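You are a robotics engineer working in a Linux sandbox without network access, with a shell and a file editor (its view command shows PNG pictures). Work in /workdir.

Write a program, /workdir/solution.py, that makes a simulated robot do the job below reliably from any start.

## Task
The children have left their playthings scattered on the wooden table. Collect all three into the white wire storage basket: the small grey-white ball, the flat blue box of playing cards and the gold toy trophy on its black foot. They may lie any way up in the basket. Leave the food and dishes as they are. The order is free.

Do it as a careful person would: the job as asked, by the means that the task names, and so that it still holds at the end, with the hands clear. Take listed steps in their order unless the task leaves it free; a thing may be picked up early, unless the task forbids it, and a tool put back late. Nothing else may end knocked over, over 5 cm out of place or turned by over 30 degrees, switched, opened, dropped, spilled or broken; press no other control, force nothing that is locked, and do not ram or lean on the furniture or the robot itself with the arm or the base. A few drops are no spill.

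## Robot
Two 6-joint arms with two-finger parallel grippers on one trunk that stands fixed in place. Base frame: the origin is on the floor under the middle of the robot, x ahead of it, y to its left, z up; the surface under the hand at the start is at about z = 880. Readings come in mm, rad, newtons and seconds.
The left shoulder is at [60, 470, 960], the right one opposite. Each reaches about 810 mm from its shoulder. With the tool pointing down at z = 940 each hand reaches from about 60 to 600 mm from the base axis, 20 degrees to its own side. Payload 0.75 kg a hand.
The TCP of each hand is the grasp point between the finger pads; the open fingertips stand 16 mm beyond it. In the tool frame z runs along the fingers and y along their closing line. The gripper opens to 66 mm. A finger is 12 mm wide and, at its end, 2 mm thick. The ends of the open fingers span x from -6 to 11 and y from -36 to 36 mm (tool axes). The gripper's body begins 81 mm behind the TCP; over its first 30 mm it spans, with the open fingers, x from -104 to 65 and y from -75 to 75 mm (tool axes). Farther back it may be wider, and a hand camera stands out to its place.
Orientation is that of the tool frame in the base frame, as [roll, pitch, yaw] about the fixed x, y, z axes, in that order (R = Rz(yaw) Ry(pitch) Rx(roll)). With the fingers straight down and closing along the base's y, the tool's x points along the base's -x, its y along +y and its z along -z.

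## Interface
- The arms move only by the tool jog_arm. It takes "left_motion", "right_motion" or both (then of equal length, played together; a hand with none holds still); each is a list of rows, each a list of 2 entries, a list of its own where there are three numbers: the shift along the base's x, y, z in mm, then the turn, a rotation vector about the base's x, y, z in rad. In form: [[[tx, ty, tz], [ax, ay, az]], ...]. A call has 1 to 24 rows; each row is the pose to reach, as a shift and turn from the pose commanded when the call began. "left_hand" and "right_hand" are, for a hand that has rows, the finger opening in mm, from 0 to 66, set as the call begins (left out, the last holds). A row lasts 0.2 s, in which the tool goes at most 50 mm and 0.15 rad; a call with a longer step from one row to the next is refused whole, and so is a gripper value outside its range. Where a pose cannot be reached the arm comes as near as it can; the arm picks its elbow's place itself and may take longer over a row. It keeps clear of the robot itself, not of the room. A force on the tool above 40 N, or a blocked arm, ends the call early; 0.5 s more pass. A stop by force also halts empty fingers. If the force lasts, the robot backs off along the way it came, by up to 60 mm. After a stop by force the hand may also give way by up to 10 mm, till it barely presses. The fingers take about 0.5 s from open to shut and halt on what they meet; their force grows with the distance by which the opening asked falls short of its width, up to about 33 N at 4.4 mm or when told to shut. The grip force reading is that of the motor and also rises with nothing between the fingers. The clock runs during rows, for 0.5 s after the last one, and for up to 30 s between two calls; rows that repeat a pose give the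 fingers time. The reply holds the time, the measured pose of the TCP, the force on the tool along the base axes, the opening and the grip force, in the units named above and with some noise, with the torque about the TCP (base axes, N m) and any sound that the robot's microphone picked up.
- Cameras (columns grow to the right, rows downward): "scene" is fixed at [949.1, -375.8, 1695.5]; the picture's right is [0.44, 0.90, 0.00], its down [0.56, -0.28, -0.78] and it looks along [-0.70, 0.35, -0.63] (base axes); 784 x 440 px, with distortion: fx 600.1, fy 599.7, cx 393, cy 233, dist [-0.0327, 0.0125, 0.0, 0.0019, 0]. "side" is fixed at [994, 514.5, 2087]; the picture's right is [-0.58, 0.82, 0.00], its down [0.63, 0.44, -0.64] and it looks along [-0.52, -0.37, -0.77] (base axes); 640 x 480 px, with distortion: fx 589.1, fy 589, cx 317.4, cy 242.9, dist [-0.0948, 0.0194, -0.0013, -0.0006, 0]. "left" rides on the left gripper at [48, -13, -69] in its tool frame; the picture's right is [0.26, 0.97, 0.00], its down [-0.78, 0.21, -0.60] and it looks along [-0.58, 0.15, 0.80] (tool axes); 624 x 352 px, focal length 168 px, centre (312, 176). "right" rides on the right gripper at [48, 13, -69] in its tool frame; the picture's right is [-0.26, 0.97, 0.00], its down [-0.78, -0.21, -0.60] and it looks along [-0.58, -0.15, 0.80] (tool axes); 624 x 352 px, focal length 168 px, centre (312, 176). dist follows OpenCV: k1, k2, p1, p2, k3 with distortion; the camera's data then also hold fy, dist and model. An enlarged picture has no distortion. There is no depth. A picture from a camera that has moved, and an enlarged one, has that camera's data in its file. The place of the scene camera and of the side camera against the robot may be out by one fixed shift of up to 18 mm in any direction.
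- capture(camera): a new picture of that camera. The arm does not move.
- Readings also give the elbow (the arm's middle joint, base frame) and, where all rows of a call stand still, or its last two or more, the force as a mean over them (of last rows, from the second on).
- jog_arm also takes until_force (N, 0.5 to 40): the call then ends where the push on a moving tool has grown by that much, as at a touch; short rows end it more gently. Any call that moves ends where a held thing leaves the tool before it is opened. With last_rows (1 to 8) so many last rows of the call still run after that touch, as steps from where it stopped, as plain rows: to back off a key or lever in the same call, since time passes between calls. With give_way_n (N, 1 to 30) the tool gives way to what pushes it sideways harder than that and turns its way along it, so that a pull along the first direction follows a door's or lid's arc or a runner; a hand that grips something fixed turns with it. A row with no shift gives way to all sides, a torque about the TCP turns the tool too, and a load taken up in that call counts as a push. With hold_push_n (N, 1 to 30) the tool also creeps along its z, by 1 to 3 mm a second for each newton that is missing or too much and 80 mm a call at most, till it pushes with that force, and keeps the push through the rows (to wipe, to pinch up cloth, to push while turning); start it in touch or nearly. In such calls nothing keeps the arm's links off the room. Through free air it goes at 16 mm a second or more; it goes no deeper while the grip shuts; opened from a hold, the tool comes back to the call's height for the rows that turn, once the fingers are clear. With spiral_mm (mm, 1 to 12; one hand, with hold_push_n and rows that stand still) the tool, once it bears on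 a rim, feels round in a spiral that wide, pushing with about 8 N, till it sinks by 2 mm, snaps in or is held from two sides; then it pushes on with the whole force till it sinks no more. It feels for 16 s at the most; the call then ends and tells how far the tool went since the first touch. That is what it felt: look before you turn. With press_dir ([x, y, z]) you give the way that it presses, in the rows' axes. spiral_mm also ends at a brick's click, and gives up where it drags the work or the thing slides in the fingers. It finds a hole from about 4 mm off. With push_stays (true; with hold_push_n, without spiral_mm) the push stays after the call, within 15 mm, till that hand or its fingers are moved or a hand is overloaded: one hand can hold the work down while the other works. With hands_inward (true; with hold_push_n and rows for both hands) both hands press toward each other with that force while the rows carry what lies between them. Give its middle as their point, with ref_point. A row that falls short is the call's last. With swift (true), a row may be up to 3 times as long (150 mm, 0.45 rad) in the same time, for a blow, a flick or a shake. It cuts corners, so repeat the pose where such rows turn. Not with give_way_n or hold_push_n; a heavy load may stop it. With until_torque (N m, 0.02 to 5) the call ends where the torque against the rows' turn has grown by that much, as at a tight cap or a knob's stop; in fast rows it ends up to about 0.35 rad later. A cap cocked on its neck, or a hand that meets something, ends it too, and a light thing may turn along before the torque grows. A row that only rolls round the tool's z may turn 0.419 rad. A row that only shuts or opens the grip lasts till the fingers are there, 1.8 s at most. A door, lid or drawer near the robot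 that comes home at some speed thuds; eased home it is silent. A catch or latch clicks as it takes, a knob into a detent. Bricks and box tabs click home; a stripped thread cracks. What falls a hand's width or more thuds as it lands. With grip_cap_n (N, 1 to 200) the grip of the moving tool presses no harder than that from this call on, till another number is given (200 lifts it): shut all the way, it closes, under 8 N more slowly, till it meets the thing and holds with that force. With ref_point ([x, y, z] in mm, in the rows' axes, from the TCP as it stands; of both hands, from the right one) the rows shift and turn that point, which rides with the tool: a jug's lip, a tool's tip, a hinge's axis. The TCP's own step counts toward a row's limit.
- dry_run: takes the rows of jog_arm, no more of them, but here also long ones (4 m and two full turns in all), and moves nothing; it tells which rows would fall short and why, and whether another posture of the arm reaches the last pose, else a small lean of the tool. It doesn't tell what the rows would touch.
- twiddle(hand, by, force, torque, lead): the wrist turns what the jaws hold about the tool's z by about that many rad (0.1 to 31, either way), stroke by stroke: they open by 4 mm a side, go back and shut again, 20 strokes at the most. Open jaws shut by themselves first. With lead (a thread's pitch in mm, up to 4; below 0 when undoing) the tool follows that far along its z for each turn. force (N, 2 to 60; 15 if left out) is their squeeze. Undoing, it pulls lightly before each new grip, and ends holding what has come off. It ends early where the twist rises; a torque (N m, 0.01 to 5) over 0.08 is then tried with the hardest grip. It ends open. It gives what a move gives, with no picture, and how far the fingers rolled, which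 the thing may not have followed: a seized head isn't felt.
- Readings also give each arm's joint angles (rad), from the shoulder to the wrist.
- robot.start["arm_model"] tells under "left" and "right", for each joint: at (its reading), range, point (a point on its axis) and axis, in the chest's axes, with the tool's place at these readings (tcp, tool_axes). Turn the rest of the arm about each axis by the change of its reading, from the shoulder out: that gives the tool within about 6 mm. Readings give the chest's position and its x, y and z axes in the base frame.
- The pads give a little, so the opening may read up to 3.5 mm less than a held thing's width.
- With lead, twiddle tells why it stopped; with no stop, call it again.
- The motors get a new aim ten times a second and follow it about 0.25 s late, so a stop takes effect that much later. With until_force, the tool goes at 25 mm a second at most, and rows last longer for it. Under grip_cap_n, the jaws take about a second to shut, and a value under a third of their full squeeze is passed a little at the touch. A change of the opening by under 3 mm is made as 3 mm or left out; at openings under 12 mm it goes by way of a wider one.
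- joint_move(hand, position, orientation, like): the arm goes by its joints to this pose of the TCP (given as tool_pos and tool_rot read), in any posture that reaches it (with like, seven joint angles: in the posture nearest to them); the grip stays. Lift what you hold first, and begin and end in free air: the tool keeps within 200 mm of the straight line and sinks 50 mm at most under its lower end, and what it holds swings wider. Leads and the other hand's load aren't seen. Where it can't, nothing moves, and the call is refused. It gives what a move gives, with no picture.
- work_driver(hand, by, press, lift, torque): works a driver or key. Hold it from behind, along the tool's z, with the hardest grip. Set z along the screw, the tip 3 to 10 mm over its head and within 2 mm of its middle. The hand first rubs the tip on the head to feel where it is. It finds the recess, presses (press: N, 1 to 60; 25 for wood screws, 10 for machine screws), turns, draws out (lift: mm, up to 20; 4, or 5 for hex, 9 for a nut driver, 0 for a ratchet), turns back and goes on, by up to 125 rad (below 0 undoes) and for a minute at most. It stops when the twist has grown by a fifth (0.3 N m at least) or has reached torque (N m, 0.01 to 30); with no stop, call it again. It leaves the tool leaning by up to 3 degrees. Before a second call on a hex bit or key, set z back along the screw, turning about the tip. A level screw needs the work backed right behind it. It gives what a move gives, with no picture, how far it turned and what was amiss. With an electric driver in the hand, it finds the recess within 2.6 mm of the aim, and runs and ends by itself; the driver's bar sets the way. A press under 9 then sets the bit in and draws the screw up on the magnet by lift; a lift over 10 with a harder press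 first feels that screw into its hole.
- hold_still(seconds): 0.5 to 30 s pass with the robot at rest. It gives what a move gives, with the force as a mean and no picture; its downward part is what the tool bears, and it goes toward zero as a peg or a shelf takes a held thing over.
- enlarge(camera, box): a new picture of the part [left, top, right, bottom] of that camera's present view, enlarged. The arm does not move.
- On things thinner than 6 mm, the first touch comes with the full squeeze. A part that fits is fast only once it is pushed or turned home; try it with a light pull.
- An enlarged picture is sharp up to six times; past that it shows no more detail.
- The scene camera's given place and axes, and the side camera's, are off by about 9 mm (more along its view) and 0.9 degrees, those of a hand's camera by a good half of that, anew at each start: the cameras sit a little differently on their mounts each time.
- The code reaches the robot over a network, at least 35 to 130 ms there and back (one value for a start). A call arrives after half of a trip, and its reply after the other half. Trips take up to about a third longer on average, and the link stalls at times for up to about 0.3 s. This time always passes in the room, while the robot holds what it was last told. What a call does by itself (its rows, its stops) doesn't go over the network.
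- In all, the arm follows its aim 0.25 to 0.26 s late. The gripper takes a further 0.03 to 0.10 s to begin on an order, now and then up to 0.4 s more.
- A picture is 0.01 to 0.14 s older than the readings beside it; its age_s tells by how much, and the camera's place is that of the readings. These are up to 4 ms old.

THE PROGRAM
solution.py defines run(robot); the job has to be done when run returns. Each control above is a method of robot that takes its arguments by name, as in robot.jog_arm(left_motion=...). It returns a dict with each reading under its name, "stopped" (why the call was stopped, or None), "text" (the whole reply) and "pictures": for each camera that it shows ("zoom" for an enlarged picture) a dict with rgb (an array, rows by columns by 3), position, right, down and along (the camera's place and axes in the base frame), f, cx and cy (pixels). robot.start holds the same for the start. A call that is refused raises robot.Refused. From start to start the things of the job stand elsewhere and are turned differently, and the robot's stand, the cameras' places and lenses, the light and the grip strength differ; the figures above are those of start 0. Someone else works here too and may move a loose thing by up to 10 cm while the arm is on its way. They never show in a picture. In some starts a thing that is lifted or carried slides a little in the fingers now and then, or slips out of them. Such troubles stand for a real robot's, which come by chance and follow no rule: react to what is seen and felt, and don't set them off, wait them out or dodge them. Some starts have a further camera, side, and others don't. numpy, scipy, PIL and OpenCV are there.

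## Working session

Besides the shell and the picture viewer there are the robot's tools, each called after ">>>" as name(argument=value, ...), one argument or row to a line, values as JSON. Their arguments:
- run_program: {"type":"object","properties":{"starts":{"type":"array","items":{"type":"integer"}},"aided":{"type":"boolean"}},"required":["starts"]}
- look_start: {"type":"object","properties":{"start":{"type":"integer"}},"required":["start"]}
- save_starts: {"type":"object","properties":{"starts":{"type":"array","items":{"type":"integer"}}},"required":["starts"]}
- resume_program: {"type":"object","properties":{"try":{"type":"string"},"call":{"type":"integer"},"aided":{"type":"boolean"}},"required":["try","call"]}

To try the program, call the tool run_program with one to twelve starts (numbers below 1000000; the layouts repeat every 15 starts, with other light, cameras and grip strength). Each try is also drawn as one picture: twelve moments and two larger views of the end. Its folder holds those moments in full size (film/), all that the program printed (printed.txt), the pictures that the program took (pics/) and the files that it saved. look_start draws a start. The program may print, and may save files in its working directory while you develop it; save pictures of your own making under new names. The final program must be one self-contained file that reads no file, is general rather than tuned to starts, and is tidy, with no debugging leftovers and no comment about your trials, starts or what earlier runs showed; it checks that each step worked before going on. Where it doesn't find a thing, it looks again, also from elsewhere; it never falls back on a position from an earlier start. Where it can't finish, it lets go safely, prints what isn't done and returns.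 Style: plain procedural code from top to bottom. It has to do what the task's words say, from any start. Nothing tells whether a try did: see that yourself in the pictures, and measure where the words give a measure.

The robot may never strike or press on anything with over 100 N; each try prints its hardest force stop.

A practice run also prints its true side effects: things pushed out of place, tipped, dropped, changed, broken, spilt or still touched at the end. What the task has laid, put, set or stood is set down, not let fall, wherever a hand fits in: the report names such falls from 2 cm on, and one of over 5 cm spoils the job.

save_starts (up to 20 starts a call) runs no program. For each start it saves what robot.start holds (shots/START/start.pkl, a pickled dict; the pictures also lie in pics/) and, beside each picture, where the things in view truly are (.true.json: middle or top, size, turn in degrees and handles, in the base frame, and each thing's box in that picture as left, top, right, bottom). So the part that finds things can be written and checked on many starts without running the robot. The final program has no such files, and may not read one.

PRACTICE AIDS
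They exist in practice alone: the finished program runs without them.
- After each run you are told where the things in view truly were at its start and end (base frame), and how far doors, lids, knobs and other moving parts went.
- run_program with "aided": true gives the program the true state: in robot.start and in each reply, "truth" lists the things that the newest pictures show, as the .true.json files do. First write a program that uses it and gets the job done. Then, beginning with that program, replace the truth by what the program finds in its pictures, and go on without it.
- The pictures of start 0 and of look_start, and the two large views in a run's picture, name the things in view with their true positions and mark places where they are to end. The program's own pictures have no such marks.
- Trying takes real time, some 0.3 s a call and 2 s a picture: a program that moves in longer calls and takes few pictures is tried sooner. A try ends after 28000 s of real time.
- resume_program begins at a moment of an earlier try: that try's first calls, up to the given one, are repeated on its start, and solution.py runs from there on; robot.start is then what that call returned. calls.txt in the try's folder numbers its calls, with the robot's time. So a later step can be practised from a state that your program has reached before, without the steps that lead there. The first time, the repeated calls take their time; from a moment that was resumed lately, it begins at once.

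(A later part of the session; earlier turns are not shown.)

>>> run_program(
  starts=[1030,1031,1032,1033,1034,1035,1036,1037,1038,1039,1040,1041],
)

```text
start 1030: the program ran to its end; ended at 230 s after 155 calls; force stops 0; side effects: none; picture: runs/029_start1030/film.png
truly, at the start (base frame, mm): dryer ball middle [339.0, -446.0, 911.0], turned 5.0 degrees; freezer basket middle [374.0, -62.0, 965.0], turned -1.0 degrees; playing card box middle [317.0, 359.0, 890.0], turned 13.0 degrees; trophy middle [492.0, 271.0, 955.0], turned 74.0 degrees; coffee cup middle [600.0, 290.0, 928.0], turned 90.0 degrees; mixing bowl middle [630.0, -350.0, 918.0], turned 90.0 degrees; kitchen scale tare button middle [604.0, -625.0, 899.0], slid to -0.0 (shut 0.0, open 2.0); table spoon middle [640.0, 380.0, 882.0], turned 95.0 degrees; used plate middle [640.0, 510.0, 891.0], turned 90.0 degrees
truly, at the end (base frame, mm): dryer ball middle [373.0, -151.0, 917.0], turned 79.0 degrees; freezer basket middle [374.0, -62.0, 965.0], turned -1.0 degrees; playing card box middle [371.0, -41.0, 896.0], turned -1.0 degrees; trophy middle [376.0, 57.0, 961.0], turned 43.0 degrees; coffee cup middle [600.0, 290.0, 928.0], turned 90.0 degrees
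truly, parts that move: kitchen scale tare button slides from 0 (shut) to 2 (open) mm: -0 at the start, -0 to -0 on the way, -0 at the end
All three toys are in the basket.

start 1031: the program ran to its end; ended at 210 s after 139 calls; force stops 0; side effects: none; picture: runs/029_start1031/film.png
truly, at the start (base frame, mm): dryer ball middle [327.0, -314.0, 911.0], turned -107.0 degrees; freezer basket middle [405.0, 0.0, 965.0], turned -180.0 degrees; playing card box middle [363.0, 377.0, 890.0], turned -106.0 degrees; trophy middle [469.0, 366.0, 955.0], turned 60.0 degrees; coffee cup middle [600.0, 340.0, 928.0], turned 90.0 degrees; table spoon middle [640.0, 430.0, 882.0], turned 95.0 degrees; used plate middle [640.0, 560.0, 891.0], turned 90.0 degrees; mixing bowl middle [630.0, -300.0, 918.0], turned 90.0 degrees
truly, at the end (base frame, mm): dryer ball middle [407.0, -80.0, 917.0], turned -62.0 degrees; freezer basket middle [405.0, 0.0, 965.0], turned -180.0 degrees; playing card box middle [402.0, 17.0, 896.0], turned 180.0 degrees; trophy middle [405.0, 122.0, 961.0], turned 11.0 degrees; coffee cup middle [600.0, 340.0, 928.0], turned 90.0 degrees
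truly, parts that move: kitchen scale tare button slides from 0 (shut) to 2 (open) mm: -0 at the start, -0 to -0 on the way, -0 at the end
All three toys are in the basket.

start 1032: the program ran to its end; ended at 234 s after 155 calls; force stops 0; side effects: none; picture: runs/029_start1032/film.png
truly, at the start (base frame, mm): dryer ball middle [436.0, -297.0, 911.0], turned -100.0 degrees; freezer basket middle [455.0, 0.0, 965.0], turned -180.0 degrees; playing card box middle [388.0, 433.0, 890.0], turned 17.0 degrees; trophy middle [380.0, 317.0, 955.0], turned -172.0 degrees; coffee cup middle [650.0, 340.0, 928.0], turned 90.0 degrees
truly, at the end (base frame, mm): dryer ball middle [461.0, -70.0, 917.0], turned -43.0 degrees; freezer basket middle [455.0, 0.0, 965.0], turned 180.0 degrees; playing card box middle [454.0, 20.0, 896.0], turned 0.0 degrees; trophy middle [454.0, 111.0, 961.0], turned 158.0 degrees
truly, parts that move: kitchen scale tare button slides from 0 (shut) to 2 (open) mm: -0 at the start, -0 to -0 on the way, -0 at the end
All three toys are in the basket.

start 1033: the program ran to its end; ended at 217 s after 137 calls; force stops 0; side effects: none; picture: runs/029_start1033/film.png
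truly, at the start (base frame, mm): dryer ball middle [438.0, -217.0, 911.0], turned 42.0 degrees; freezer basket middle [405.0, 50.0, 965.0], turned -180.0 degrees; playing card box middle [367.0, 473.0, 890.0], turned 121.0 degrees; trophy middle [495.0, 314.0, 955.0], turned -172.0 degrees; coffee cup middle [600.0, 390.0, 928.0], turned 90.0 degrees; kitchen scale tare button middle [604.0, -525.0, 899.0], slid to -0.0 (shut 0.0, open 2.0); table spoon middle [640.0, 480.0, 882.0], turned 95.0 degrees; red mug middle [598.0, 263.0, 926.0], turned -90.0 degrees
truly, at the end (base frame, mm): dryer ball middle [404.0, -22.0, 917.0], turned 101.0 degrees; freezer basket middle [405.0, 50.0, 965.0], turned 180.0 degrees; playing card box middle [402.0, 68.0, 896.0], turned 0.0 degrees; trophy middle [405.0, 161.0, 961.0], turned 140.0 degrees; coffee cup middle [600.0, 390.0, 928.0], turned 90.0 degrees
truly, parts that move: kitchen scale tare button slides from 0 (shut) to 2 (open) mm: -0 at the start, -0 to -0 on the way, -0 at the end
All three toys are in the basket.

start 1034: the program ran to its end; ended at 220 s after 141 calls; force stops 0; side effects: none; picture: runs/029_start1034/film.png
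truly, at the start (base frame, mm): dryer ball middle [421.0, -368.0, 911.0], turned -109.0 degrees; freezer basket middle [370.0, 67.0, 965.0], turned 170.0 degrees; playing card box middle [346.0, 368.0, 890.0], turned 104.0 degrees; trophy middle [486.0, 478.0, 955.0], turned 91.0 degrees; coffee cup middle [600.0, 390.0, 928.0], turned 90.0 degrees; table spoon middle [640.0, 480.0, 882.0], turned 95.0 degrees; red mug middle [598.0, 263.0, 926.0], turned -90.0 degrees
truly, at the end (base frame, mm): dryer ball middle [362.0, 7.0, 917.0], turned -44.0 degrees; freezer basket middle [370.0, 67.0, 965.0], turned 170.0 degrees; playing card box middle [373.0, 109.0, 896.0], turned 170.0 degrees; trophy middle [396.0, 204.0, 961.0], turned -3.0 degrees
All three toys are in the basket.

start 1035: the program ran to its end; ended at 231 s after 153 calls; force stops 0; side effects: none; picture: runs/029_start1035/film.png
truly, at the start (base frame, mm): dryer ball middle [342.0, -303.0, 911.0], turned 163.0 degrees; freezer basket middle [378.0, 46.0, 965.0], turned 6.0 degrees; playing card box middle [376.0, 403.0, 890.0], turned -6.0 degrees; trophy middle [481.0, 332.0, 955.0], turned -136.0 degrees; coffee cup middle [600.0, 390.0, 928.0], turned 90.0 degrees; kitchen scale tare button middle [604.0, -525.0, 899.0], slid to -0.0 (shut 0.0, open 2.0); table spoon middle [640.0, 480.0, 882.0], turned 95.0 degrees; red mug middle [598.0, 263.0, 926.0], turned -90.0 degrees
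truly, at the end (base frame, mm): dryer ball middle [381.0, -6.0, 917.0], turned -126.0 degrees; freezer basket middle [378.0, 46.0, 965.0], turned 6.0 degrees; playing card box middle [378.0, 85.0, 896.0], turned 7.0 degrees; trophy middle [361.0, 183.0, 961.0], turned 155.0 degrees
truly, parts that move: kitchen scale tare button slides from 0 (shut) to 2 (open) mm: -0 at the start, -0 to -0 on the way, -0 at the end
All three toys are in the basket.

start 1036: the program ran to its end; ended at 293 s after 180 calls; force stops 0; side effects: none; picture: runs/029_start1036/film.png
truly, at the start (base frame, mm): dryer ball middle [443.0, -366.0, 911.0], turned 83.0 degrees; freezer basket middle [405.0, -100.0, 965.0], turned -180.0 degrees; playing card box middle [376.0, 210.0, 890.0], turned 61.0 degrees; trophy middle [382.0, 306.0, 955.0], turned -84.0 degrees; mixing bowl middle [630.0, -400.0, 918.0], turned 90.0 degrees; used plate middle [640.0, 460.0, 891.0], turned 90.0 degrees; table sponge middle [600.0, 650.0, 896.0]; table spoon middle [640.0, 330.0, 882.0], turned 95.0 degrees; coffee cup middle [600.0, 240.0, 928.0], turned 90.0 degrees
truly, at the end (base frame, mm): dryer ball middle [406.0, -184.0, 917.0], turned -98.0 degrees; freezer basket middle [405.0, -100.0, 965.0], turned -180.0 degrees; playing card box middle [407.0, -80.0, 896.0], turned 0.0 degrees; trophy middle [403.0, 11.0, 961.0], turned -9.0 degrees
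All three toys are in the basket.

start 1037: the program ran to its end; ended at 219 s after 142 calls; force stops 0; side effects: none; picture: runs/029_start1037/film.png
truly, at the start (base frame, mm): dryer ball middle [358.0, -269.0, 911.0], turned 68.0 degrees; freezer basket middle [405.0, 50.0, 965.0], turned -180.0 degrees; playing card box middle [362.0, 332.0, 890.0], turned -64.0 degrees; trophy middle [428.0, 481.0, 955.0], turned 152.0 degrees; coffee cup middle [600.0, 390.0, 928.0], turned 90.0 degrees; table spoon middle [640.0, 480.0, 882.0], turned 95.0 degrees; red mug middle [598.0, 263.0, 926.0], turned -90.0 degrees
truly, at the end (base frame, mm): dryer ball middle [406.0, -17.0, 917.0], turned 130.0 degrees; freezer basket middle [405.0, 50.0, 965.0], turned -180.0 degrees; playing card box middle [404.0, 84.0, 896.0], turned 15.0 degrees; trophy middle [404.0, 179.0, 961.0], turned 63.0 degrees; coffee cup middle [600.0, 390.0, 928.0], turned 90.0 degrees
truly, parts that move: kitchen scale tare button slides from 0 (shut) to 2 (open) mm: -0 at the start, -0 to -0 on the way, -0 at the end
All three toys are in the basket.

start 1038: the program ran to its end; ended at 214 s after 140 calls; force stops 0; side effects: none; picture: runs/029_start1038/film.png
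truly, at the start (base frame, mm): dryer ball middle [385.0, -481.0, 911.0], turned -27.0 degrees; freezer basket middle [374.0, -84.0, 965.0], turned -168.0 degrees; playing card box middle [314.0, 364.0, 890.0], turned 23.0 degrees; trophy middle [428.0, 340.0, 955.0], turned 45.0 degrees; coffee cup middle [600.0, 290.0, 928.0], turned 90.0 degrees; kitchen scale tare button middle [604.0, -625.0, 899.0], slid to -0.0 (shut 0.0, open 2.0); mixing bowl middle [630.0, -350.0, 918.0], turned 90.0 degrees; table spoon middle [640.0, 380.0, 882.0], turned 95.0 degrees; used plate middle [640.0, 510.0, 891.0], turned 90.0 degrees
truly, at the end (base frame, mm): dryer ball middle [393.0, -172.0, 917.0], turned 60.0 degrees; freezer basket middle [374.0, -84.0, 965.0], turned -168.0 degrees; playing card box middle [368.0, -73.0, 896.0], turned 12.0 degrees; trophy middle [354.0, 23.0, 961.0], turned -18.0 degrees
truly, parts that move: kitchen scale tare button slides from 0 (shut) to 2 (open) mm: -0 at the start, -0 to -0 on the way, -0 at the end
All three toys are in the basket.

start 1039: the program ran to its end; ended at 229 s after 156 calls; force stops 0; side effects: none; picture: runs/029_start1039/film.png
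truly, at the start (base frame, mm): dryer ball middle [345.0, -416.0, 911.0], turned -79.0 degrees; freezer basket middle [369.0, -41.0, 965.0], turned 9.0 degrees; playing card box middle [322.0, 262.0, 890.0], turned -108.0 degrees; trophy middle [452.0, 333.0, 955.0], turned -44.0 degrees; coffee cup middle [600.0, 340.0, 928.0], turned 90.0 degrees; kitchen scale tare button middle [604.0, -575.0, 899.0], slid to -0.0 (shut 0.0, open 2.0); table spoon middle [640.0, 430.0, 882.0], turned 95.0 degrees; used plate middle [640.0, 560.0, 891.0], turned 90.0 degrees; mixing bowl middle [630.0, -300.0, 918.0], turned 90.0 degrees
truly, at the end (base frame, mm): dryer ball middle [381.0, -127.0, 917.0], turned -10.0 degrees; freezer basket middle [369.0, -41.0, 965.0], turned 9.0 degrees; playing card box middle [367.0, -33.0, 896.0], turned -171.0 degrees; trophy middle [353.0, 62.0, 961.0], turned -125.0 degrees; coffee cup middle [600.0, 340.0, 928.0], turned 90.0 degrees
truly, parts that move: kitchen scale tare button slides from 0 (shut) to 2 (open) mm: -0 at the start, -0 to -0 on the way, -0 at the end
All three toys are in the basket.

start 1040: the program ran to its end; ended at 230 s after 152 calls; force stops 0; side effects: none; picture: runs/029_start1040/film.png
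truly, at the start (base frame, mm): dryer ball middle [451.0, -387.0, 911.0], turned 73.0 degrees; freezer basket middle [405.0, -50.0, 965.0], turned -180.0 degrees; playing card box middle [336.0, 374.0, 890.0], turned -141.0 degrees; trophy middle [366.0, 266.0, 955.0], turned 175.0 degrees; coffee cup middle [600.0, 290.0, 928.0], turned 90.0 degrees; kitchen scale tare button middle [604.0, -625.0, 899.0], slid to -0.0 (shut 0.0, open 2.0); mixing bowl middle [630.0, -350.0, 918.0], turned 90.0 degrees; table spoon middle [640.0, 380.0, 882.0], turned 95.0 degrees; used plate middle [640.0, 510.0, 891.0], turned 90.0 degrees
truly, at the end (base frame, mm): dryer ball middle [412.0, -135.0, 918.0], turned 110.0 degrees; freezer basket middle [405.0, -50.0, 965.0], turned 180.0 degrees; playing card box middle [407.0, -40.0, 896.0], turned 180.0 degrees; trophy middle [405.0, 63.0, 961.0], turned 145.0 degrees; coffee cup middle [600.0, 290.0, 928.0], turned 90.0 degrees
truly, parts that move: kitchen scale tare button slides from 0 (shut) to 2 (open) mm: -0 at the start, -0 to -0 on the way, -0 at the end
All three toys are in the basket.

start 1041: the program ran to its end; ended at 217 s after 138 calls; force stops 0; side effects: none; picture: runs/029_start1041/film.png
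truly, at the start (base frame, mm): dryer ball middle [350.0, -370.0, 911.0], turned -108.0 degrees; freezer basket middle [455.0, -50.0, 965.0], turned -180.0 degrees; playing card box middle [353.0, 322.0, 890.0], turned -180.0 degrees; trophy middle [428.0, 216.0, 955.0], turned 97.0 degrees
truly, at the end (base frame, mm): dryer ball middle [454.0, -128.0, 917.0], turned -60.0 degrees; freezer basket middle [455.0, -50.0, 965.0], turned 180.0 degrees; playing card box middle [458.0, -30.0, 896.0], turned -180.0 degrees; trophy middle [436.0, 60.0, 961.0], turned 83.0 degrees
truly, parts that move: kitchen scale tare button slides from 0 (shut) to 2 (open) mm: -0 at the start, -0 to -0 on the way, -0 at the end
All three toys are in the basket.
```

View /workdir/runs/029_start1036/film.png

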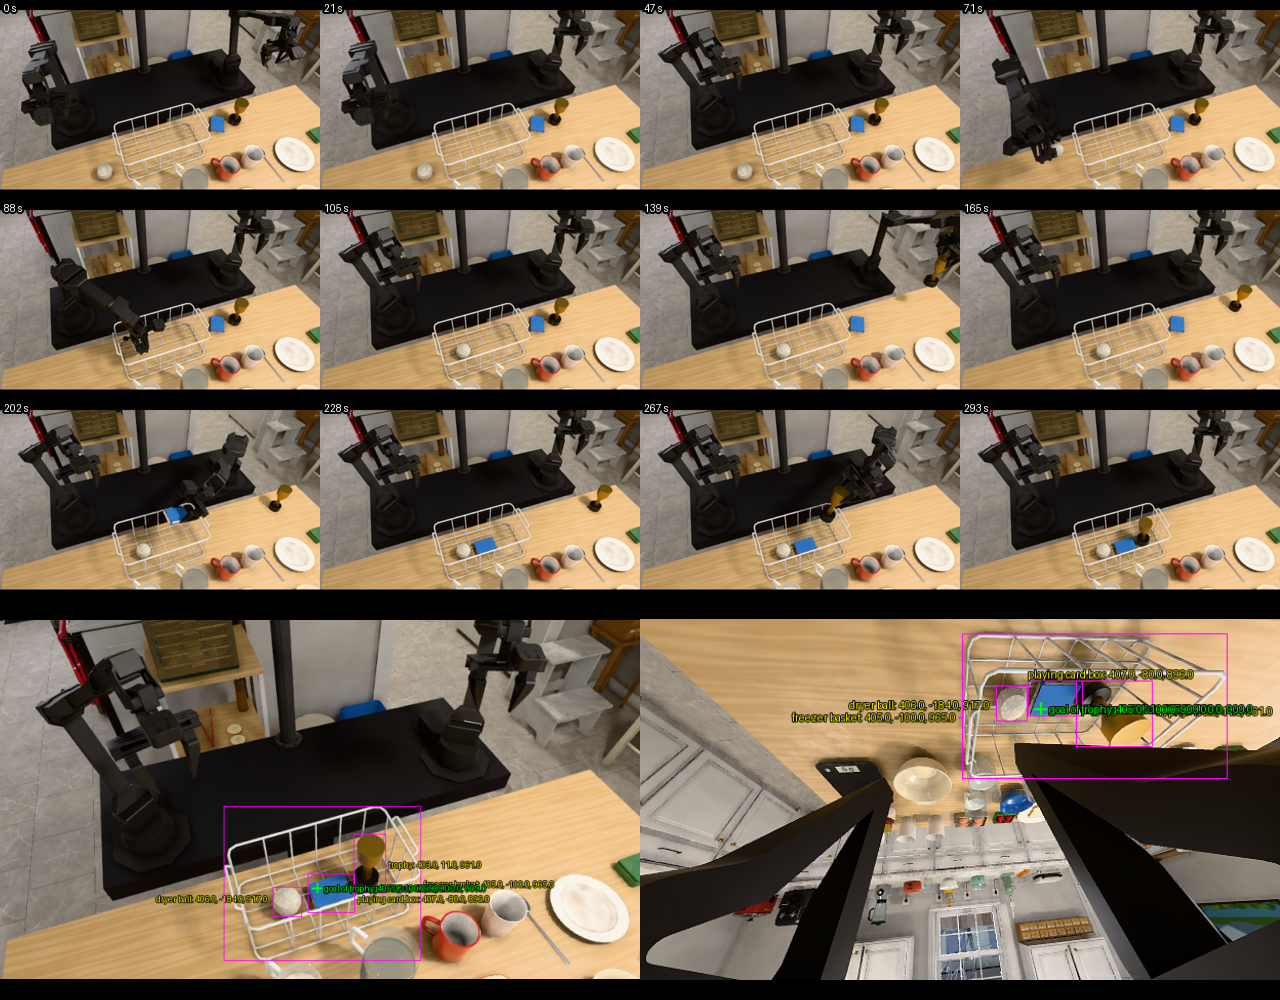

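```bash
cd /workdir; ls runs/029_start1036; head -5 runs/029_start1036/calls.txt | cut -c1-200; grep -l -i 'left the tool' runs/*/calls.txt runs/*/log.txt 2>/dev/null | head -20
```

```text
calls.txt
film
film.png
pics
printed.txt
solution.py
1 0.1 s capture
2 1.9 s capture
3 3.5 s enlarge
4 7.7 s jog_arm
5 7.8 s capture
runs/011_start13/log.txt
runs/013_start1/log.txt
runs/020_start123/log.txt
runs/022_start1006/log.txt
runs/023_start120/log.txt
runs/026_start1023/log.txt
```

>>> run_program(
  starts=[1042,1043,1044,1045,1046,1047,1048,1049,1050,1051,1052,1053],
)

```text
start 1042: the program ran to its end; ended at 212 s after 143 calls; force stops 0; side effects: none; picture: runs/030_start1042/film.png
truly, at the start (base frame, mm): dryer ball middle [358.0, -390.0, 911.0], turned 92.0 degrees; freezer basket middle [405.0, -50.0, 965.0], turned -180.0 degrees; playing card box middle [316.0, 242.0, 890.0], turned -62.0 degrees; trophy middle [440.0, 255.0, 955.0], turned 8.0 degrees; coffee cup middle [600.0, 290.0, 928.0], turned 90.0 degrees; table spoon middle [640.0, 380.0, 882.0], turned 95.0 degrees; mixing bowl middle [630.0, -350.0, 918.0], turned 90.0 degrees; used plate middle [640.0, 510.0, 891.0], turned 90.0 degrees
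truly, at the end (base frame, mm): dryer ball middle [407.0, -142.0, 917.0], turned 155.0 degrees; freezer basket middle [405.0, -50.0, 965.0], turned 180.0 degrees; playing card box middle [407.0, -34.0, 896.0], turned 0.0 degrees; trophy middle [406.0, 49.0, 961.0], turned -17.0 degrees; coffee cup middle [600.0, 290.0, 928.0], turned 90.0 degrees
truly, parts that move: kitchen scale tare button slides from 0 (shut) to 2 (open) mm: -0 at the start, -0 to -0 on the way, -0 at the end
All three toys are in the basket.

start 1043: the program ran to its end; ended at 261 s after 164 calls; force stops 0; side effects: none; picture: runs/030_start1043/film.png
truly, at the start (base frame, mm): dryer ball middle [494.0, -290.0, 911.0], turned -107.0 degrees; freezer basket middle [377.0, 16.0, 965.0], turned 9.0 degrees; playing card box middle [482.0, 338.0, 890.0], turned -177.0 degrees; trophy middle [510.0, 434.0, 955.0], turned 3.0 degrees; coffee cup middle [600.0, 340.0, 928.0], turned 90.0 degrees; kitchen scale tare button middle [604.0, -575.0, 899.0], slid to -0.0 (shut 0.0, open 2.0); table spoon middle [640.0, 430.0, 882.0], turned 95.0 degrees; used plate middle [640.0, 560.0, 891.0], turned 90.0 degrees; mixing bowl middle [630.0, -300.0, 918.0], turned 90.0 degrees
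truly, at the end (base frame, mm): dryer ball middle [393.0, -56.0, 918.0], turned -27.0 degrees; freezer basket middle [377.0, 16.0, 965.0], turned 9.0 degrees; playing card box middle [374.0, 36.0, 896.0], turned -170.0 degrees; trophy middle [361.0, 137.0, 961.0], turned -90.0 degrees; coffee cup middle [600.0, 340.0, 928.0], turned 90.0 degrees
truly, parts that move: kitchen scale tare button slides from 0 (shut) to 2 (open) mm: -0 at the start, -0 to -0 on the way, -0 at the end
All three toys are in the basket.

start 1044: the program ran to its end; ended at 248 s after 155 calls; force stops 0; side effects: none; picture: runs/030_start1044/film.png
truly, at the start (base frame, mm): dryer ball middle [484.0, -246.0, 911.0], turned 131.0 degrees; freezer basket middle [364.0, 67.0, 965.0], turned -171.0 degrees; playing card box middle [354.0, 395.0, 890.0], turned -56.0 degrees; trophy middle [487.0, 458.0, 955.0], turned 116.0 degrees; coffee cup middle [600.0, 390.0, 928.0], turned 90.0 degrees; kitchen scale tare button middle [604.0, -525.0, 899.0], slid to -0.0 (shut 0.0, open 2.0); table spoon middle [640.0, 480.0, 882.0], turned 95.0 degrees; red mug middle [598.0, 263.0, 926.0], turned -90.0 degrees
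truly, at the end (base frame, mm): dryer ball middle [374.0, 5.0, 918.0], turned -154.0 degrees; freezer basket middle [364.0, 67.0, 965.0], turned -171.0 degrees; playing card box middle [357.0, 95.0, 896.0], turned -171.0 degrees; trophy middle [343.0, 197.0, 961.0], turned 68.0 degrees
truly, parts that move: kitchen scale tare button slides from 0 (shut) to 2 (open) mm: -0 at the start, -0 to -0 on the way, -0 at the end
All three toys are in the basket.

start 1045: the program ran to its end; ended at 224 s after 151 calls; force stops 0; side effects: none; picture: runs/030_start1045/film.png
truly, at the start (base frame, mm): dryer ball middle [339.0, -446.0, 911.0], turned 5.0 degrees; freezer basket middle [374.0, -62.0, 965.0], turned -1.0 degrees; playing card box middle [317.0, 359.0, 890.0], turned 13.0 degrees; trophy middle [492.0, 271.0, 955.0], turned 74.0 degrees; coffee cup middle [600.0, 290.0, 928.0], turned 90.0 degrees; mixing bowl middle [630.0, -350.0, 918.0], turned 90.0 degrees; kitchen scale tare button middle [604.0, -625.0, 899.0], slid to -0.0 (shut 0.0, open 2.0); table spoon middle [640.0, 380.0, 882.0], turned 95.0 degrees; used plate middle [640.0, 510.0, 891.0], turned 90.0 degrees
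truly, at the end (base frame, mm): dryer ball middle [375.0, -154.0, 917.0], turned 83.0 degrees; freezer basket middle [374.0, -62.0, 965.0], turned -1.0 degrees; playing card box middle [374.0, -52.0, 896.0], turned 0.0 degrees; trophy middle [378.0, 70.0, 961.0], turned -29.0 degrees; coffee cup middle [600.0, 290.0, 928.0], turned 90.0 degrees
truly, parts that move: kitchen scale tare button slides from 0 (shut) to 2 (open) mm: -0 at the start, -0 to -0 on the way, -0 at the end
All three toys are in the basket.

start 1046: the program ran to its end; ended at 236 s after 156 calls; force stops 0; side effects: none; picture: runs/030_start1046/film.png
truly, at the start (base frame, mm): dryer ball middle [327.0, -314.0, 911.0], turned -107.0 degrees; freezer basket middle [405.0, 0.0, 965.0], turned -180.0 degrees; playing card box middle [363.0, 377.0, 890.0], turned -106.0 degrees; trophy middle [469.0, 366.0, 955.0], turned 60.0 degrees; coffee cup middle [600.0, 340.0, 928.0], turned 90.0 degrees; kitchen scale tare button middle [604.0, -575.0, 899.0], slid to -0.0 (shut 0.0, open 2.0); table spoon middle [640.0, 430.0, 882.0], turned 95.0 degrees; used plate middle [640.0, 560.0, 891.0], turned 90.0 degrees; mixing bowl middle [630.0, -300.0, 918.0], turned 90.0 degrees
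truly, at the end (base frame, mm): dryer ball middle [404.0, -98.0, 918.0], turned -6.0 degrees; freezer basket middle [405.0, 0.0, 965.0], turned 180.0 degrees; playing card box middle [401.0, 10.0, 896.0], turned 179.0 degrees; trophy middle [406.0, 120.0, 961.0], turned 14.0 degrees; coffee cup middle [600.0, 340.0, 928.0], turned 90.0 degrees
truly, parts that move: kitchen scale tare button slides from 0 (shut) to 2 (open) mm: -0 at the start, -0 to -0 on the way, -0 at the end
All three toys are in the basket.

start 1047: the program ran to its end; ended at 209 s after 138 calls; force stops 0; side effects: none; picture: runs/030_start1047/film.png
truly, at the start (base frame, mm): dryer ball middle [436.0, -297.0, 911.0], turned -100.0 degrees; freezer basket middle [455.0, 0.0, 965.0], turned -180.0 degrees; playing card box middle [388.0, 433.0, 890.0], turned 17.0 degrees; trophy middle [380.0, 317.0, 955.0], turned -172.0 degrees; coffee cup middle [650.0, 340.0, 928.0], turned 90.0 degrees
truly, at the end (base frame, mm): dryer ball middle [458.0, -68.0, 917.0], turned -55.0 degrees; freezer basket middle [455.0, 0.0, 965.0], turned 180.0 degrees; playing card box middle [456.0, 30.0, 896.0], turned 0.0 degrees; trophy middle [434.0, 119.0, 961.0], turned 144.0 degrees
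All three toys are in the basket.

start 1048: the program ran to its end; ended at 231 s after 150 calls; force stops 0; side effects: none; picture: runs/030_start1048/film.png
truly, at the start (base frame, mm): dryer ball middle [438.0, -217.0, 911.0], turned 42.0 degrees; freezer basket middle [405.0, 50.0, 965.0], turned -180.0 degrees; playing card box middle [367.0, 473.0, 890.0], turned 121.0 degrees; trophy middle [495.0, 314.0, 955.0], turned -172.0 degrees; coffee cup middle [600.0, 390.0, 928.0], turned 90.0 degrees; kitchen scale tare button middle [604.0, -525.0, 899.0], slid to -0.0 (shut 0.0, open 2.0); table spoon middle [640.0, 480.0, 882.0], turned 95.0 degrees; red mug middle [598.0, 263.0, 926.0], turned -90.0 degrees
truly, at the end (base frame, mm): dryer ball middle [406.0, -18.0, 917.0], turned 48.0 degrees; freezer basket middle [405.0, 50.0, 965.0], turned 180.0 degrees; playing card box middle [403.0, 77.0, 896.0], turned -2.0 degrees; trophy middle [406.0, 171.0, 961.0], turned 158.0 degrees; coffee cup middle [600.0, 390.0, 928.0], turned 90.0 degrees
truly, parts that move: kitchen scale tare button slides from 0 (shut) to 2 (open) mm: -0 at the start, -0 to -0 on the way, -0 at the end
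All three toys are in the basket.

start 1049: the program ran to its end; ended at 206 s after 138 calls; force stops 0; side effects: none; picture: runs/030_start1049/film.png
truly, at the start (base frame, mm): dryer ball middle [421.0, -368.0, 911.0], turned -109.0 degrees; freezer basket middle [370.0, 67.0, 965.0], turned 170.0 degrees; playing card box middle [346.0, 368.0, 890.0], turned 104.0 degrees; trophy middle [486.0, 478.0, 955.0], turned 91.0 degrees; coffee cup middle [600.0, 390.0, 928.0], turned 90.0 degrees; table spoon middle [640.0, 480.0, 882.0], turned 95.0 degrees; red mug middle [598.0, 263.0, 926.0], turned -90.0 degrees
truly, at the end (base frame, mm): dryer ball middle [363.0, 5.0, 917.0], turned -59.0 degrees; freezer basket middle [370.0, 67.0, 965.0], turned 170.0 degrees; playing card box middle [378.0, 96.0, 896.0], turned -10.0 degrees; trophy middle [393.0, 185.0, 961.0], turned 129.0 degrees
truly, parts that move: kitchen scale tare button slides from 0 (shut) to 2 (open) mm: -0 at the start, -0 to -0 on the way, -0 at the end
All three toys are in the basket.

start 1050: the program ran to its end; ended at 270 s after 158 calls; force stops 0; side effects: none; picture: runs/030_start1050/film.png
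truly, at the start (base frame, mm): dryer ball middle [342.0, -303.0, 911.0], turned 163.0 degrees; freezer basket middle [378.0, 46.0, 965.0], turned 6.0 degrees; playing card box middle [376.0, 403.0, 890.0], turned -6.0 degrees; trophy middle [481.0, 332.0, 955.0], turned -136.0 degrees; coffee cup middle [600.0, 390.0, 928.0], turned 90.0 degrees; kitchen scale tare button middle [604.0, -525.0, 899.0], slid to -0.0 (shut 0.0, open 2.0); table spoon middle [640.0, 480.0, 882.0], turned 95.0 degrees; red mug middle [598.0, 263.0, 926.0], turned -90.0 degrees
truly, at the end (base frame, mm): dryer ball middle [386.0, -14.0, 917.0], turned -178.0 degrees; freezer basket middle [378.0, 46.0, 965.0], turned 6.0 degrees; playing card box middle [375.0, 76.0, 896.0], turned 6.0 degrees; trophy middle [364.0, 165.0, 961.0], turned 140.0 degrees; coffee cup middle [600.0, 390.0, 928.0], turned 90.0 degrees
truly, parts that move: kitchen scale tare button slides from 0 (shut) to 2 (open) mm: -0 at the start, -0 to -0 on the way, -0 at the end
All three toys are in the basket.

start 1051: the program ran to its end; ended at 293 s after 186 calls; force stops 0; side effects: none; picture: runs/030_start1051/film.png
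truly, at the start (base frame, mm): dryer ball middle [443.0, -366.0, 911.0], turned 83.0 degrees; freezer basket middle [405.0, -100.0, 965.0], turned -180.0 degrees; playing card box middle [376.0, 210.0, 890.0], turned 61.0 degrees; trophy middle [382.0, 306.0, 955.0], turned -84.0 degrees; mixing bowl middle [630.0, -400.0, 918.0], turned 90.0 degrees; used plate middle [640.0, 460.0, 891.0], turned 90.0 degrees; table sponge middle [600.0, 650.0, 896.0]; table spoon middle [640.0, 330.0, 882.0], turned 95.0 degrees; coffee cup middle [600.0, 240.0, 928.0], turned 90.0 degrees; kitchen scale tare button middle [604.0, -675.0, 899.0], slid to -0.0 (shut 0.0, open 2.0)
truly, at the end (base frame, mm): dryer ball middle [408.0, -182.0, 917.0], turned -112.0 degrees; freezer basket middle [405.0, -100.0, 965.0], turned 180.0 degrees; playing card box middle [408.0, -80.0, 896.0], turned -1.0 degrees; trophy middle [406.0, 12.0, 961.0], turned -8.0 degrees
truly, parts that move: kitchen scale tare button slides from 0 (shut) to 2 (open) mm: -0 at the start, -0 to -0 on the way, -0 at the end; spray bottle trigger turns from 0 (shut) to 20 (open) degrees: -0 at the start, -0 to -0 on the way, -0 at the end
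All three toys are in the basket.

start 1052: the program ran to its end; ended at 242 s after 154 calls; force stops 0; side effects: none; picture: runs/030_start1052/film.png
truly, at the start (base frame, mm): dryer ball middle [358.0, -269.0, 911.0], turned 68.0 degrees; freezer basket middle [405.0, 50.0, 965.0], turned -180.0 degrees; playing card box middle [362.0, 332.0, 890.0], turned -64.0 degrees; trophy middle [428.0, 481.0, 955.0], turned 152.0 degrees; coffee cup middle [600.0, 390.0, 928.0], turned 90.0 degrees; kitchen scale tare button middle [604.0, -525.0, 899.0], slid to -0.0 (shut 0.0, open 2.0); table spoon middle [640.0, 480.0, 882.0], turned 95.0 degrees; red mug middle [598.0, 263.0, 926.0], turned -90.0 degrees
truly, at the end (base frame, mm): dryer ball middle [406.0, -19.0, 917.0], turned 66.0 degrees; freezer basket middle [405.0, 50.0, 965.0], turned 180.0 degrees; playing card box middle [405.0, 84.0, 896.0], turned 15.0 degrees; trophy middle [404.0, 179.0, 961.0], turned 62.0 degrees; coffee cup middle [600.0, 390.0, 928.0], turned 90.0 degrees
truly, parts that move: kitchen scale tare button slides from 0 (shut) to 2 (open) mm: -0 at the start, -0 to -0 on the way, -0 at the end
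All three toys are in the basket.

start 1053: the program ran to its end; ended at 215 s after 139 calls; force stops 0; side effects: none; picture: runs/030_start1053/film.png
truly, at the start (base frame, mm): dryer ball middle [385.0, -481.0, 911.0], turned -27.0 degrees; freezer basket middle [374.0, -84.0, 965.0], turned -168.0 degrees; playing card box middle [314.0, 364.0, 890.0], turned 23.0 degrees; trophy middle [428.0, 340.0, 955.0], turned 45.0 degrees; coffee cup middle [600.0, 290.0, 928.0], turned 90.0 degrees; kitchen scale tare button middle [604.0, -625.0, 899.0], slid to -0.0 (shut 0.0, open 2.0); mixing bowl middle [630.0, -350.0, 918.0], turned 90.0 degrees; table spoon middle [640.0, 380.0, 882.0], turned 95.0 degrees; used plate middle [640.0, 510.0, 891.0], turned 90.0 degrees
truly, at the end (base frame, mm): dryer ball middle [393.0, -170.0, 917.0], turned 60.0 degrees; freezer basket middle [374.0, -84.0, 965.0], turned -168.0 degrees; playing card box middle [369.0, -72.0, 896.0], turned 12.0 degrees; trophy middle [352.0, 26.0, 961.0], turned -18.0 degrees; coffee cup middle [600.0, 290.0, 928.0], turned 90.0 degrees
truly, parts that move: kitchen scale tare button slides from 0 (shut) to 2 (open) mm: -0 at the start, -0 to -0 on the way, -0 at the end
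All three toys are in the basket.
```

>>> run_program(
  starts=[20054,31055,42056,53057,64058,75059,86060,97061,108062,219063,330064,441065],
)

```text
start 20054: the program ran to its end; ended at 208 s after 135 calls; force stops 0; side effects: none; picture: runs/031_start20054/film.png
truly, at the start (base frame, mm): dryer ball middle [421.0, -368.0, 911.0], turned -109.0 degrees; freezer basket middle [370.0, 67.0, 965.0], turned 170.0 degrees; playing card box middle [346.0, 368.0, 890.0], turned 104.0 degrees; trophy middle [486.0, 478.0, 955.0], turned 91.0 degrees; coffee cup middle [600.0, 390.0, 928.0], turned 90.0 degrees; table spoon middle [640.0, 480.0, 882.0], turned 95.0 degrees; red mug middle [598.0, 263.0, 926.0], turned -90.0 degrees
truly, at the end (base frame, mm): dryer ball middle [358.0, -23.0, 917.0], turned -44.0 degrees; freezer basket middle [370.0, 67.0, 965.0], turned 170.0 degrees; playing card box middle [373.0, 88.0, 896.0], turned 20.0 degrees; trophy middle [391.0, 185.0, 961.0], turned 125.0 degrees; coffee cup middle [600.0, 390.0, 928.0], turned 90.0 degrees
truly, parts that move: kitchen scale tare button slides from 0 (shut) to 2 (open) mm: -0 at the start, -0 to -0 on the way, -0 at the end
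All three toys are in the basket.

start 31055: the program ran to its end; ended at 207 s after 136 calls; force stops 0; side effects: none; picture: runs/031_start31055/film.png
truly, at the start (base frame, mm): dryer ball middle [451.0, -387.0, 911.0], turned 73.0 degrees; freezer basket middle [405.0, -50.0, 965.0], turned -180.0 degrees; playing card box middle [336.0, 374.0, 890.0], turned -141.0 degrees; trophy middle [366.0, 266.0, 955.0], turned 175.0 degrees; coffee cup middle [600.0, 290.0, 928.0], turned 90.0 degrees; mixing bowl middle [630.0, -350.0, 918.0], turned 90.0 degrees; table spoon middle [640.0, 380.0, 882.0], turned 95.0 degrees; used plate middle [640.0, 510.0, 891.0], turned 90.0 degrees
truly, at the end (base frame, mm): dryer ball middle [404.0, -136.0, 917.0], turned 136.0 degrees; freezer basket middle [405.0, -50.0, 965.0], turned 180.0 degrees; playing card box middle [408.0, -39.0, 896.0], turned -180.0 degrees; trophy middle [406.0, 52.0, 961.0], turned 145.0 degrees; coffee cup middle [600.0, 290.0, 928.0], turned 90.0 degrees
truly, parts that move: kitchen scale tare button slides from 0 (shut) to 2 (open) mm: -0 at the start, -0 to -0 on the way, -0 at the end
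All three toys are in the basket.

start 42056: the program ran to its end; ended at 215 s after 142 calls; force stops 0; side effects: none; picture: runs/031_start42056/film.png
truly, at the start (base frame, mm): dryer ball middle [327.0, -314.0, 911.0], turned -107.0 degrees; freezer basket middle [405.0, 0.0, 965.0], turned -180.0 degrees; playing card box middle [363.0, 377.0, 890.0], turned -106.0 degrees; trophy middle [469.0, 366.0, 955.0], turned 60.0 degrees; coffee cup middle [600.0, 340.0, 928.0], turned 90.0 degrees; kitchen scale tare button middle [604.0, -575.0, 899.0], slid to -0.0 (shut 0.0, open 2.0); table spoon middle [640.0, 430.0, 882.0], turned 95.0 degrees; used plate middle [640.0, 560.0, 891.0], turned 90.0 degrees; mixing bowl middle [630.0, -300.0, 918.0], turned 90.0 degrees
truly, at the end (base frame, mm): dryer ball middle [406.0, -90.0, 917.0], turned -62.0 degrees; freezer basket middle [405.0, 0.0, 965.0], turned 180.0 degrees; playing card box middle [406.0, 11.0, 896.0], turned -180.0 degrees; trophy middle [406.0, 121.0, 961.0], turned 14.0 degrees; coffee cup middle [600.0, 340.0, 928.0], turned 90.0 degrees
truly, parts that move: kitchen scale tare button slides from 0 (shut) to 2 (open) mm: -0 at the start, -0 to -0 on the way, -0 at the end
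All three toys are in the basket.

start 53057: the program ran to its end; ended at 232 s after 154 calls; force stops 0; side effects: none; picture: runs/031_start53057/film.png
truly, at the start (base frame, mm): dryer ball middle [358.0, -269.0, 911.0], turned 68.0 degrees; freezer basket middle [405.0, 50.0, 965.0], turned -180.0 degrees; playing card box middle [362.0, 332.0, 890.0], turned -64.0 degrees; trophy middle [428.0, 481.0, 955.0], turned 152.0 degrees; coffee cup middle [600.0, 390.0, 928.0], turned 90.0 degrees; kitchen scale tare button middle [604.0, -525.0, 899.0], slid to -0.0 (shut 0.0, open 2.0); table spoon middle [640.0, 480.0, 882.0], turned 95.0 degrees; red mug middle [598.0, 263.0, 926.0], turned -90.0 degrees
truly, at the end (base frame, mm): dryer ball middle [406.0, -19.0, 917.0], turned 66.0 degrees; freezer basket middle [405.0, 50.0, 965.0], turned 180.0 degrees; playing card box middle [410.0, 82.0, 896.0], turned 15.0 degrees; trophy middle [404.0, 185.0, 961.0], turned 63.0 degrees; coffee cup middle [600.0, 390.0, 928.0], turned 90.0 degrees
truly, parts that move: kitchen scale tare button slides from 0 (shut) to 2 (open) mm: -0 at the start, -0 to -0 on the way, -0 at the end
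All three toys are in the basket.

start 64058: the program ran to its end; ended at 308 s after 183 calls; force stops 0; side effects: none; picture: runs/031_start64058/film.png
truly, at the start (base frame, mm): dryer ball middle [494.0, -290.0, 911.0], turned -107.0 degrees; freezer basket middle [377.0, 16.0, 965.0], turned 9.0 degrees; playing card box middle [482.0, 338.0, 890.0], turned -177.0 degrees; trophy middle [510.0, 434.0, 955.0], turned 3.0 degrees; coffee cup middle [600.0, 340.0, 928.0], turned 90.0 degrees; kitchen scale tare button middle [604.0, -575.0, 899.0], slid to -0.0 (shut 0.0, open 2.0); table spoon middle [640.0, 430.0, 882.0], turned 95.0 degrees; used plate middle [640.0, 560.0, 891.0], turned 90.0 degrees; mixing bowl middle [630.0, -300.0, 918.0], turned 90.0 degrees
truly, at the end (base frame, mm): dryer ball middle [392.0, -56.0, 918.0], turned -28.0 degrees; freezer basket middle [377.0, 16.0, 965.0], turned 9.0 degrees; playing card box middle [377.0, 45.0, 896.0], turned -141.0 degrees; trophy middle [340.0, 140.0, 961.0], turned -91.0 degrees; coffee cup middle [600.0, 340.0, 928.0], turned 90.0 degrees
truly, parts that move: kitchen scale tare button slides from 0 (shut) to 2 (open) mm: -0 at the start, -0 to -0 on the way, -0 at the end
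All three toys are in the basket.

start 75059: the program ran to its end; ended at 205 s after 137 calls; force stops 0; side effects: none; picture: runs/031_start75059/film.png
truly, at the start (base frame, mm): dryer ball middle [421.0, -368.0, 911.0], turned -109.0 degrees; freezer basket middle [370.0, 67.0, 965.0], turned 170.0 degrees; playing card box middle [346.0, 368.0, 890.0], turned 104.0 degrees; trophy middle [486.0, 478.0, 955.0], turned 91.0 degrees; coffee cup middle [600.0, 390.0, 928.0], turned 90.0 degrees; kitchen scale tare button middle [604.0, -525.0, 899.0], slid to -0.0 (shut 0.0, open 2.0); table spoon middle [640.0, 480.0, 882.0], turned 95.0 degrees; red mug middle [598.0, 263.0, 926.0], turned -90.0 degrees
truly, at the end (base frame, mm): dryer ball middle [362.0, 3.0, 917.0], turned -41.0 degrees; freezer basket middle [370.0, 67.0, 965.0], turned 170.0 degrees; playing card box middle [376.0, 97.0, 896.0], turned -10.0 degrees; trophy middle [391.0, 184.0, 961.0], turned 126.0 degrees
truly, parts that move: kitchen scale tare button slides from 0 (shut) to 2 (open) mm: -0 at the start, -0 to -0 on the way, -0 at the end
All three toys are in the basket.

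start 86060: the program ran to its end; ended at 210 s after 138 calls; force stops 0; side effects: none; picture: runs/031_start86060/film.png
truly, at the start (base frame, mm): dryer ball middle [451.0, -387.0, 911.0], turned 73.0 degrees; freezer basket middle [405.0, -50.0, 965.0], turned -180.0 degrees; playing card box middle [336.0, 374.0, 890.0], turned -141.0 degrees; trophy middle [366.0, 266.0, 955.0], turned 175.0 degrees; coffee cup middle [600.0, 290.0, 928.0], turned 90.0 degrees; kitchen scale tare button middle [604.0, -625.0, 899.0], slid to -0.0 (shut 0.0, open 2.0); mixing bowl middle [630.0, -350.0, 918.0], turned 90.0 degrees; table spoon middle [640.0, 380.0, 882.0], turned 95.0 degrees; used plate middle [640.0, 510.0, 891.0], turned 90.0 degrees
truly, at the end (base frame, mm): dryer ball middle [406.0, -138.0, 917.0], turned 60.0 degrees; freezer basket middle [405.0, -50.0, 965.0], turned 180.0 degrees; playing card box middle [411.0, -40.0, 896.0], turned -179.0 degrees; trophy middle [408.0, 51.0, 961.0], turned 145.0 degrees; coffee cup middle [600.0, 290.0, 928.0], turned 90.0 degrees
truly, parts that move: kitchen scale tare button slides from 0 (shut) to 2 (open) mm: -0 at the start, -0 to -0 on the way, -0 at the end
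All three toys are in the basket.

start 97061: the program ran to its end; ended at 228 s after 155 calls; force stops 0; side effects: none; picture: runs/031_start97061/film.png
truly, at the start (base frame, mm): dryer ball middle [327.0, -314.0, 911.0], turned -107.0 degrees; freezer basket middle [405.0, 0.0, 965.0], turned -180.0 degrees; playing card box middle [363.0, 377.0, 890.0], turned -106.0 degrees; trophy middle [469.0, 366.0, 955.0], turned 60.0 degrees; coffee cup middle [600.0, 340.0, 928.0], turned 90.0 degrees; kitchen scale tare button middle [604.0, -575.0, 899.0], slid to -0.0 (shut 0.0, open 2.0); table spoon middle [640.0, 430.0, 882.0], turned 95.0 degrees; used plate middle [640.0, 560.0, 891.0], turned 90.0 degrees; mixing bowl middle [630.0, -300.0, 918.0], turned 90.0 degrees
truly, at the end (base frame, mm): dryer ball middle [406.0, -81.0, 917.0], turned -61.0 degrees; freezer basket middle [405.0, 0.0, 965.0], turned 180.0 degrees; playing card box middle [404.0, 19.0, 896.0], turned 179.0 degrees; trophy middle [405.0, 126.0, 961.0], turned 10.0 degrees; coffee cup middle [600.0, 340.0, 928.0], turned 90.0 degrees
truly, parts that move: kitchen scale tare button slides from 0 (shut) to 2 (open) mm: -0 at the start, -0 to -0 on the way, -0 at the end
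All three toys are in the basket.

start 108062: the program ran to its end; ended at 249 s after 161 calls; force stops 0; side effects: none; picture: runs/031_start108062/film.png
truly, at the start (base frame, mm): dryer ball middle [358.0, -269.0, 911.0], turned 68.0 degrees; freezer basket middle [405.0, 50.0, 965.0], turned -180.0 degrees; playing card box middle [362.0, 332.0, 890.0], turned -64.0 degrees; trophy middle [428.0, 481.0, 955.0], turned 152.0 degrees; coffee cup middle [600.0, 390.0, 928.0], turned 90.0 degrees; kitchen scale tare button middle [604.0, -525.0, 899.0], slid to -0.0 (shut 0.0, open 2.0); table spoon middle [640.0, 480.0, 882.0], turned 95.0 degrees; red mug middle [598.0, 263.0, 926.0], turned -90.0 degrees
truly, at the end (base frame, mm): dryer ball middle [405.0, -20.0, 917.0], turned 128.0 degrees; freezer basket middle [405.0, 50.0, 965.0], turned 180.0 degrees; playing card box middle [406.0, 81.0, 896.0], turned 0.0 degrees; trophy middle [405.0, 179.0, 961.0], turned 62.0 degrees
truly, parts that move: kitchen scale tare button slides from 0 (shut) to 2 (open) mm: -0 at the start, -0 to -0 on the way, -0 at the end; spray bottle trigger turns from 0 (shut) to 20 (open) degrees: -0 at the start, -0 to -0 on the way, -0 at the end
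All three toys are in the basket.

start 219063: the program ran to its end; ended at 296 s after 195 calls; force stops 0; side effects: none; picture: runs/031_start219063/film.png
truly, at the start (base frame, mm): dryer ball middle [385.0, -481.0, 911.0], turned -27.0 degrees; freezer basket middle [374.0, -84.0, 965.0], turned -168.0 degrees; playing card box middle [314.0, 364.0, 890.0], turned 23.0 degrees; trophy middle [428.0, 340.0, 955.0], turned 45.0 degrees; coffee cup middle [600.0, 290.0, 928.0], turned 90.0 degrees; kitchen scale tare button middle [604.0, -625.0, 899.0], slid to -0.0 (shut 0.0, open 2.0); mixing bowl middle [630.0, -350.0, 918.0], turned 90.0 degrees; table spoon middle [640.0, 380.0, 882.0], turned 95.0 degrees; used plate middle [640.0, 510.0, 891.0], turned 90.0 degrees
truly, at the end (base frame, mm): dryer ball middle [391.0, -172.0, 917.0], turned 60.0 degrees; freezer basket middle [374.0, -84.0, 965.0], turned -168.0 degrees; playing card box middle [369.0, -73.0, 896.0], turned 11.0 degrees; trophy middle [357.0, 14.0, 961.0], turned -36.0 degrees
truly, parts that move: kitchen scale tare button slides from 0 (shut) to 2 (open) mm: -0 at the start, -0 to -0 on the way, -0 at the end
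All three toys are in the basket.

start 330064: the program ran to its end; ended at 198 s after 139 calls; force stops 0; side effects: none; picture: runs/031_start330064/film.png
truly, at the start (base frame, mm): dryer ball middle [345.0, -416.0, 911.0], turned -79.0 degrees; freezer basket middle [369.0, -41.0, 965.0], turned 9.0 degrees; playing card box middle [322.0, 262.0, 890.0], turned -108.0 degrees; trophy middle [452.0, 333.0, 955.0], turned -44.0 degrees; coffee cup middle [600.0, 340.0, 928.0], turned 90.0 degrees; kitchen scale tare button middle [604.0, -575.0, 899.0], slid to -0.0 (shut 0.0, open 2.0); table spoon middle [640.0, 430.0, 882.0], turned 95.0 degrees; used plate middle [640.0, 560.0, 891.0], turned 90.0 degrees; mixing bowl middle [630.0, -300.0, 918.0], turned 90.0 degrees
truly, at the end (base frame, mm): dryer ball middle [383.0, -129.0, 917.0], turned -10.0 degrees; freezer basket middle [369.0, -41.0, 965.0], turned 9.0 degrees; playing card box middle [365.0, -33.0, 896.0], turned -171.0 degrees; trophy middle [353.0, 58.0, 961.0], turned -94.0 degrees; coffee cup middle [600.0, 340.0, 928.0], turned 90.0 degrees
truly, parts that move: kitchen scale tare button slides from 0 (shut) to 2 (open) mm: -0 at the start, -0 to -0 on the way, -0 at the end
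All three toys are in the basket.

start 441065: the program ran to its end; ended at 201 s after 139 calls; force stops 0; side effects: none; picture: runs/031_start441065/film.png
truly, at the start (base frame, mm): dryer ball middle [451.0, -387.0, 911.0], turned 73.0 degrees; freezer basket middle [405.0, -50.0, 965.0], turned -180.0 degrees; playing card box middle [336.0, 374.0, 890.0], turned -141.0 degrees; trophy middle [366.0, 266.0, 955.0], turned 175.0 degrees; coffee cup middle [600.0, 290.0, 928.0], turned 90.0 degrees; kitchen scale tare button middle [604.0, -625.0, 899.0], slid to -0.0 (shut 0.0, open 2.0); mixing bowl middle [630.0, -350.0, 918.0], turned 90.0 degrees; table spoon middle [640.0, 380.0, 882.0], turned 95.0 degrees; used plate middle [640.0, 510.0, 891.0], turned 90.0 degrees
truly, at the end (base frame, mm): dryer ball middle [403.0, -137.0, 917.0], turned 135.0 degrees; freezer basket middle [405.0, -50.0, 965.0], turned -180.0 degrees; playing card box middle [406.0, -40.0, 896.0], turned 180.0 degrees; trophy middle [406.0, 52.0, 961.0], turned 145.0 degrees; coffee cup middle [600.0, 290.0, 928.0], turned 90.0 degrees
truly, parts that move: kitchen scale tare button slides from 0 (shut) to 2 (open) mm: -0 at the start, -0 to -0 on the way, -0 at the end
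All three toys are in the basket.
```

```bash
cd /workdir; cat runs/029_*/calls.txt runs/03[01]_*/calls.txt | cut -d' ' -f4- | sort | uniq -c | sort -rn | head; ls runs/031_start219063/pics | head -5; ls runs/031_start219063/pics | wc -l
```

```text
   2689 jog_arm
   1923 capture
    822 enlarge
000_left.json
000_left.png
000_right.json
000_right.png
000_scene.json
206
```

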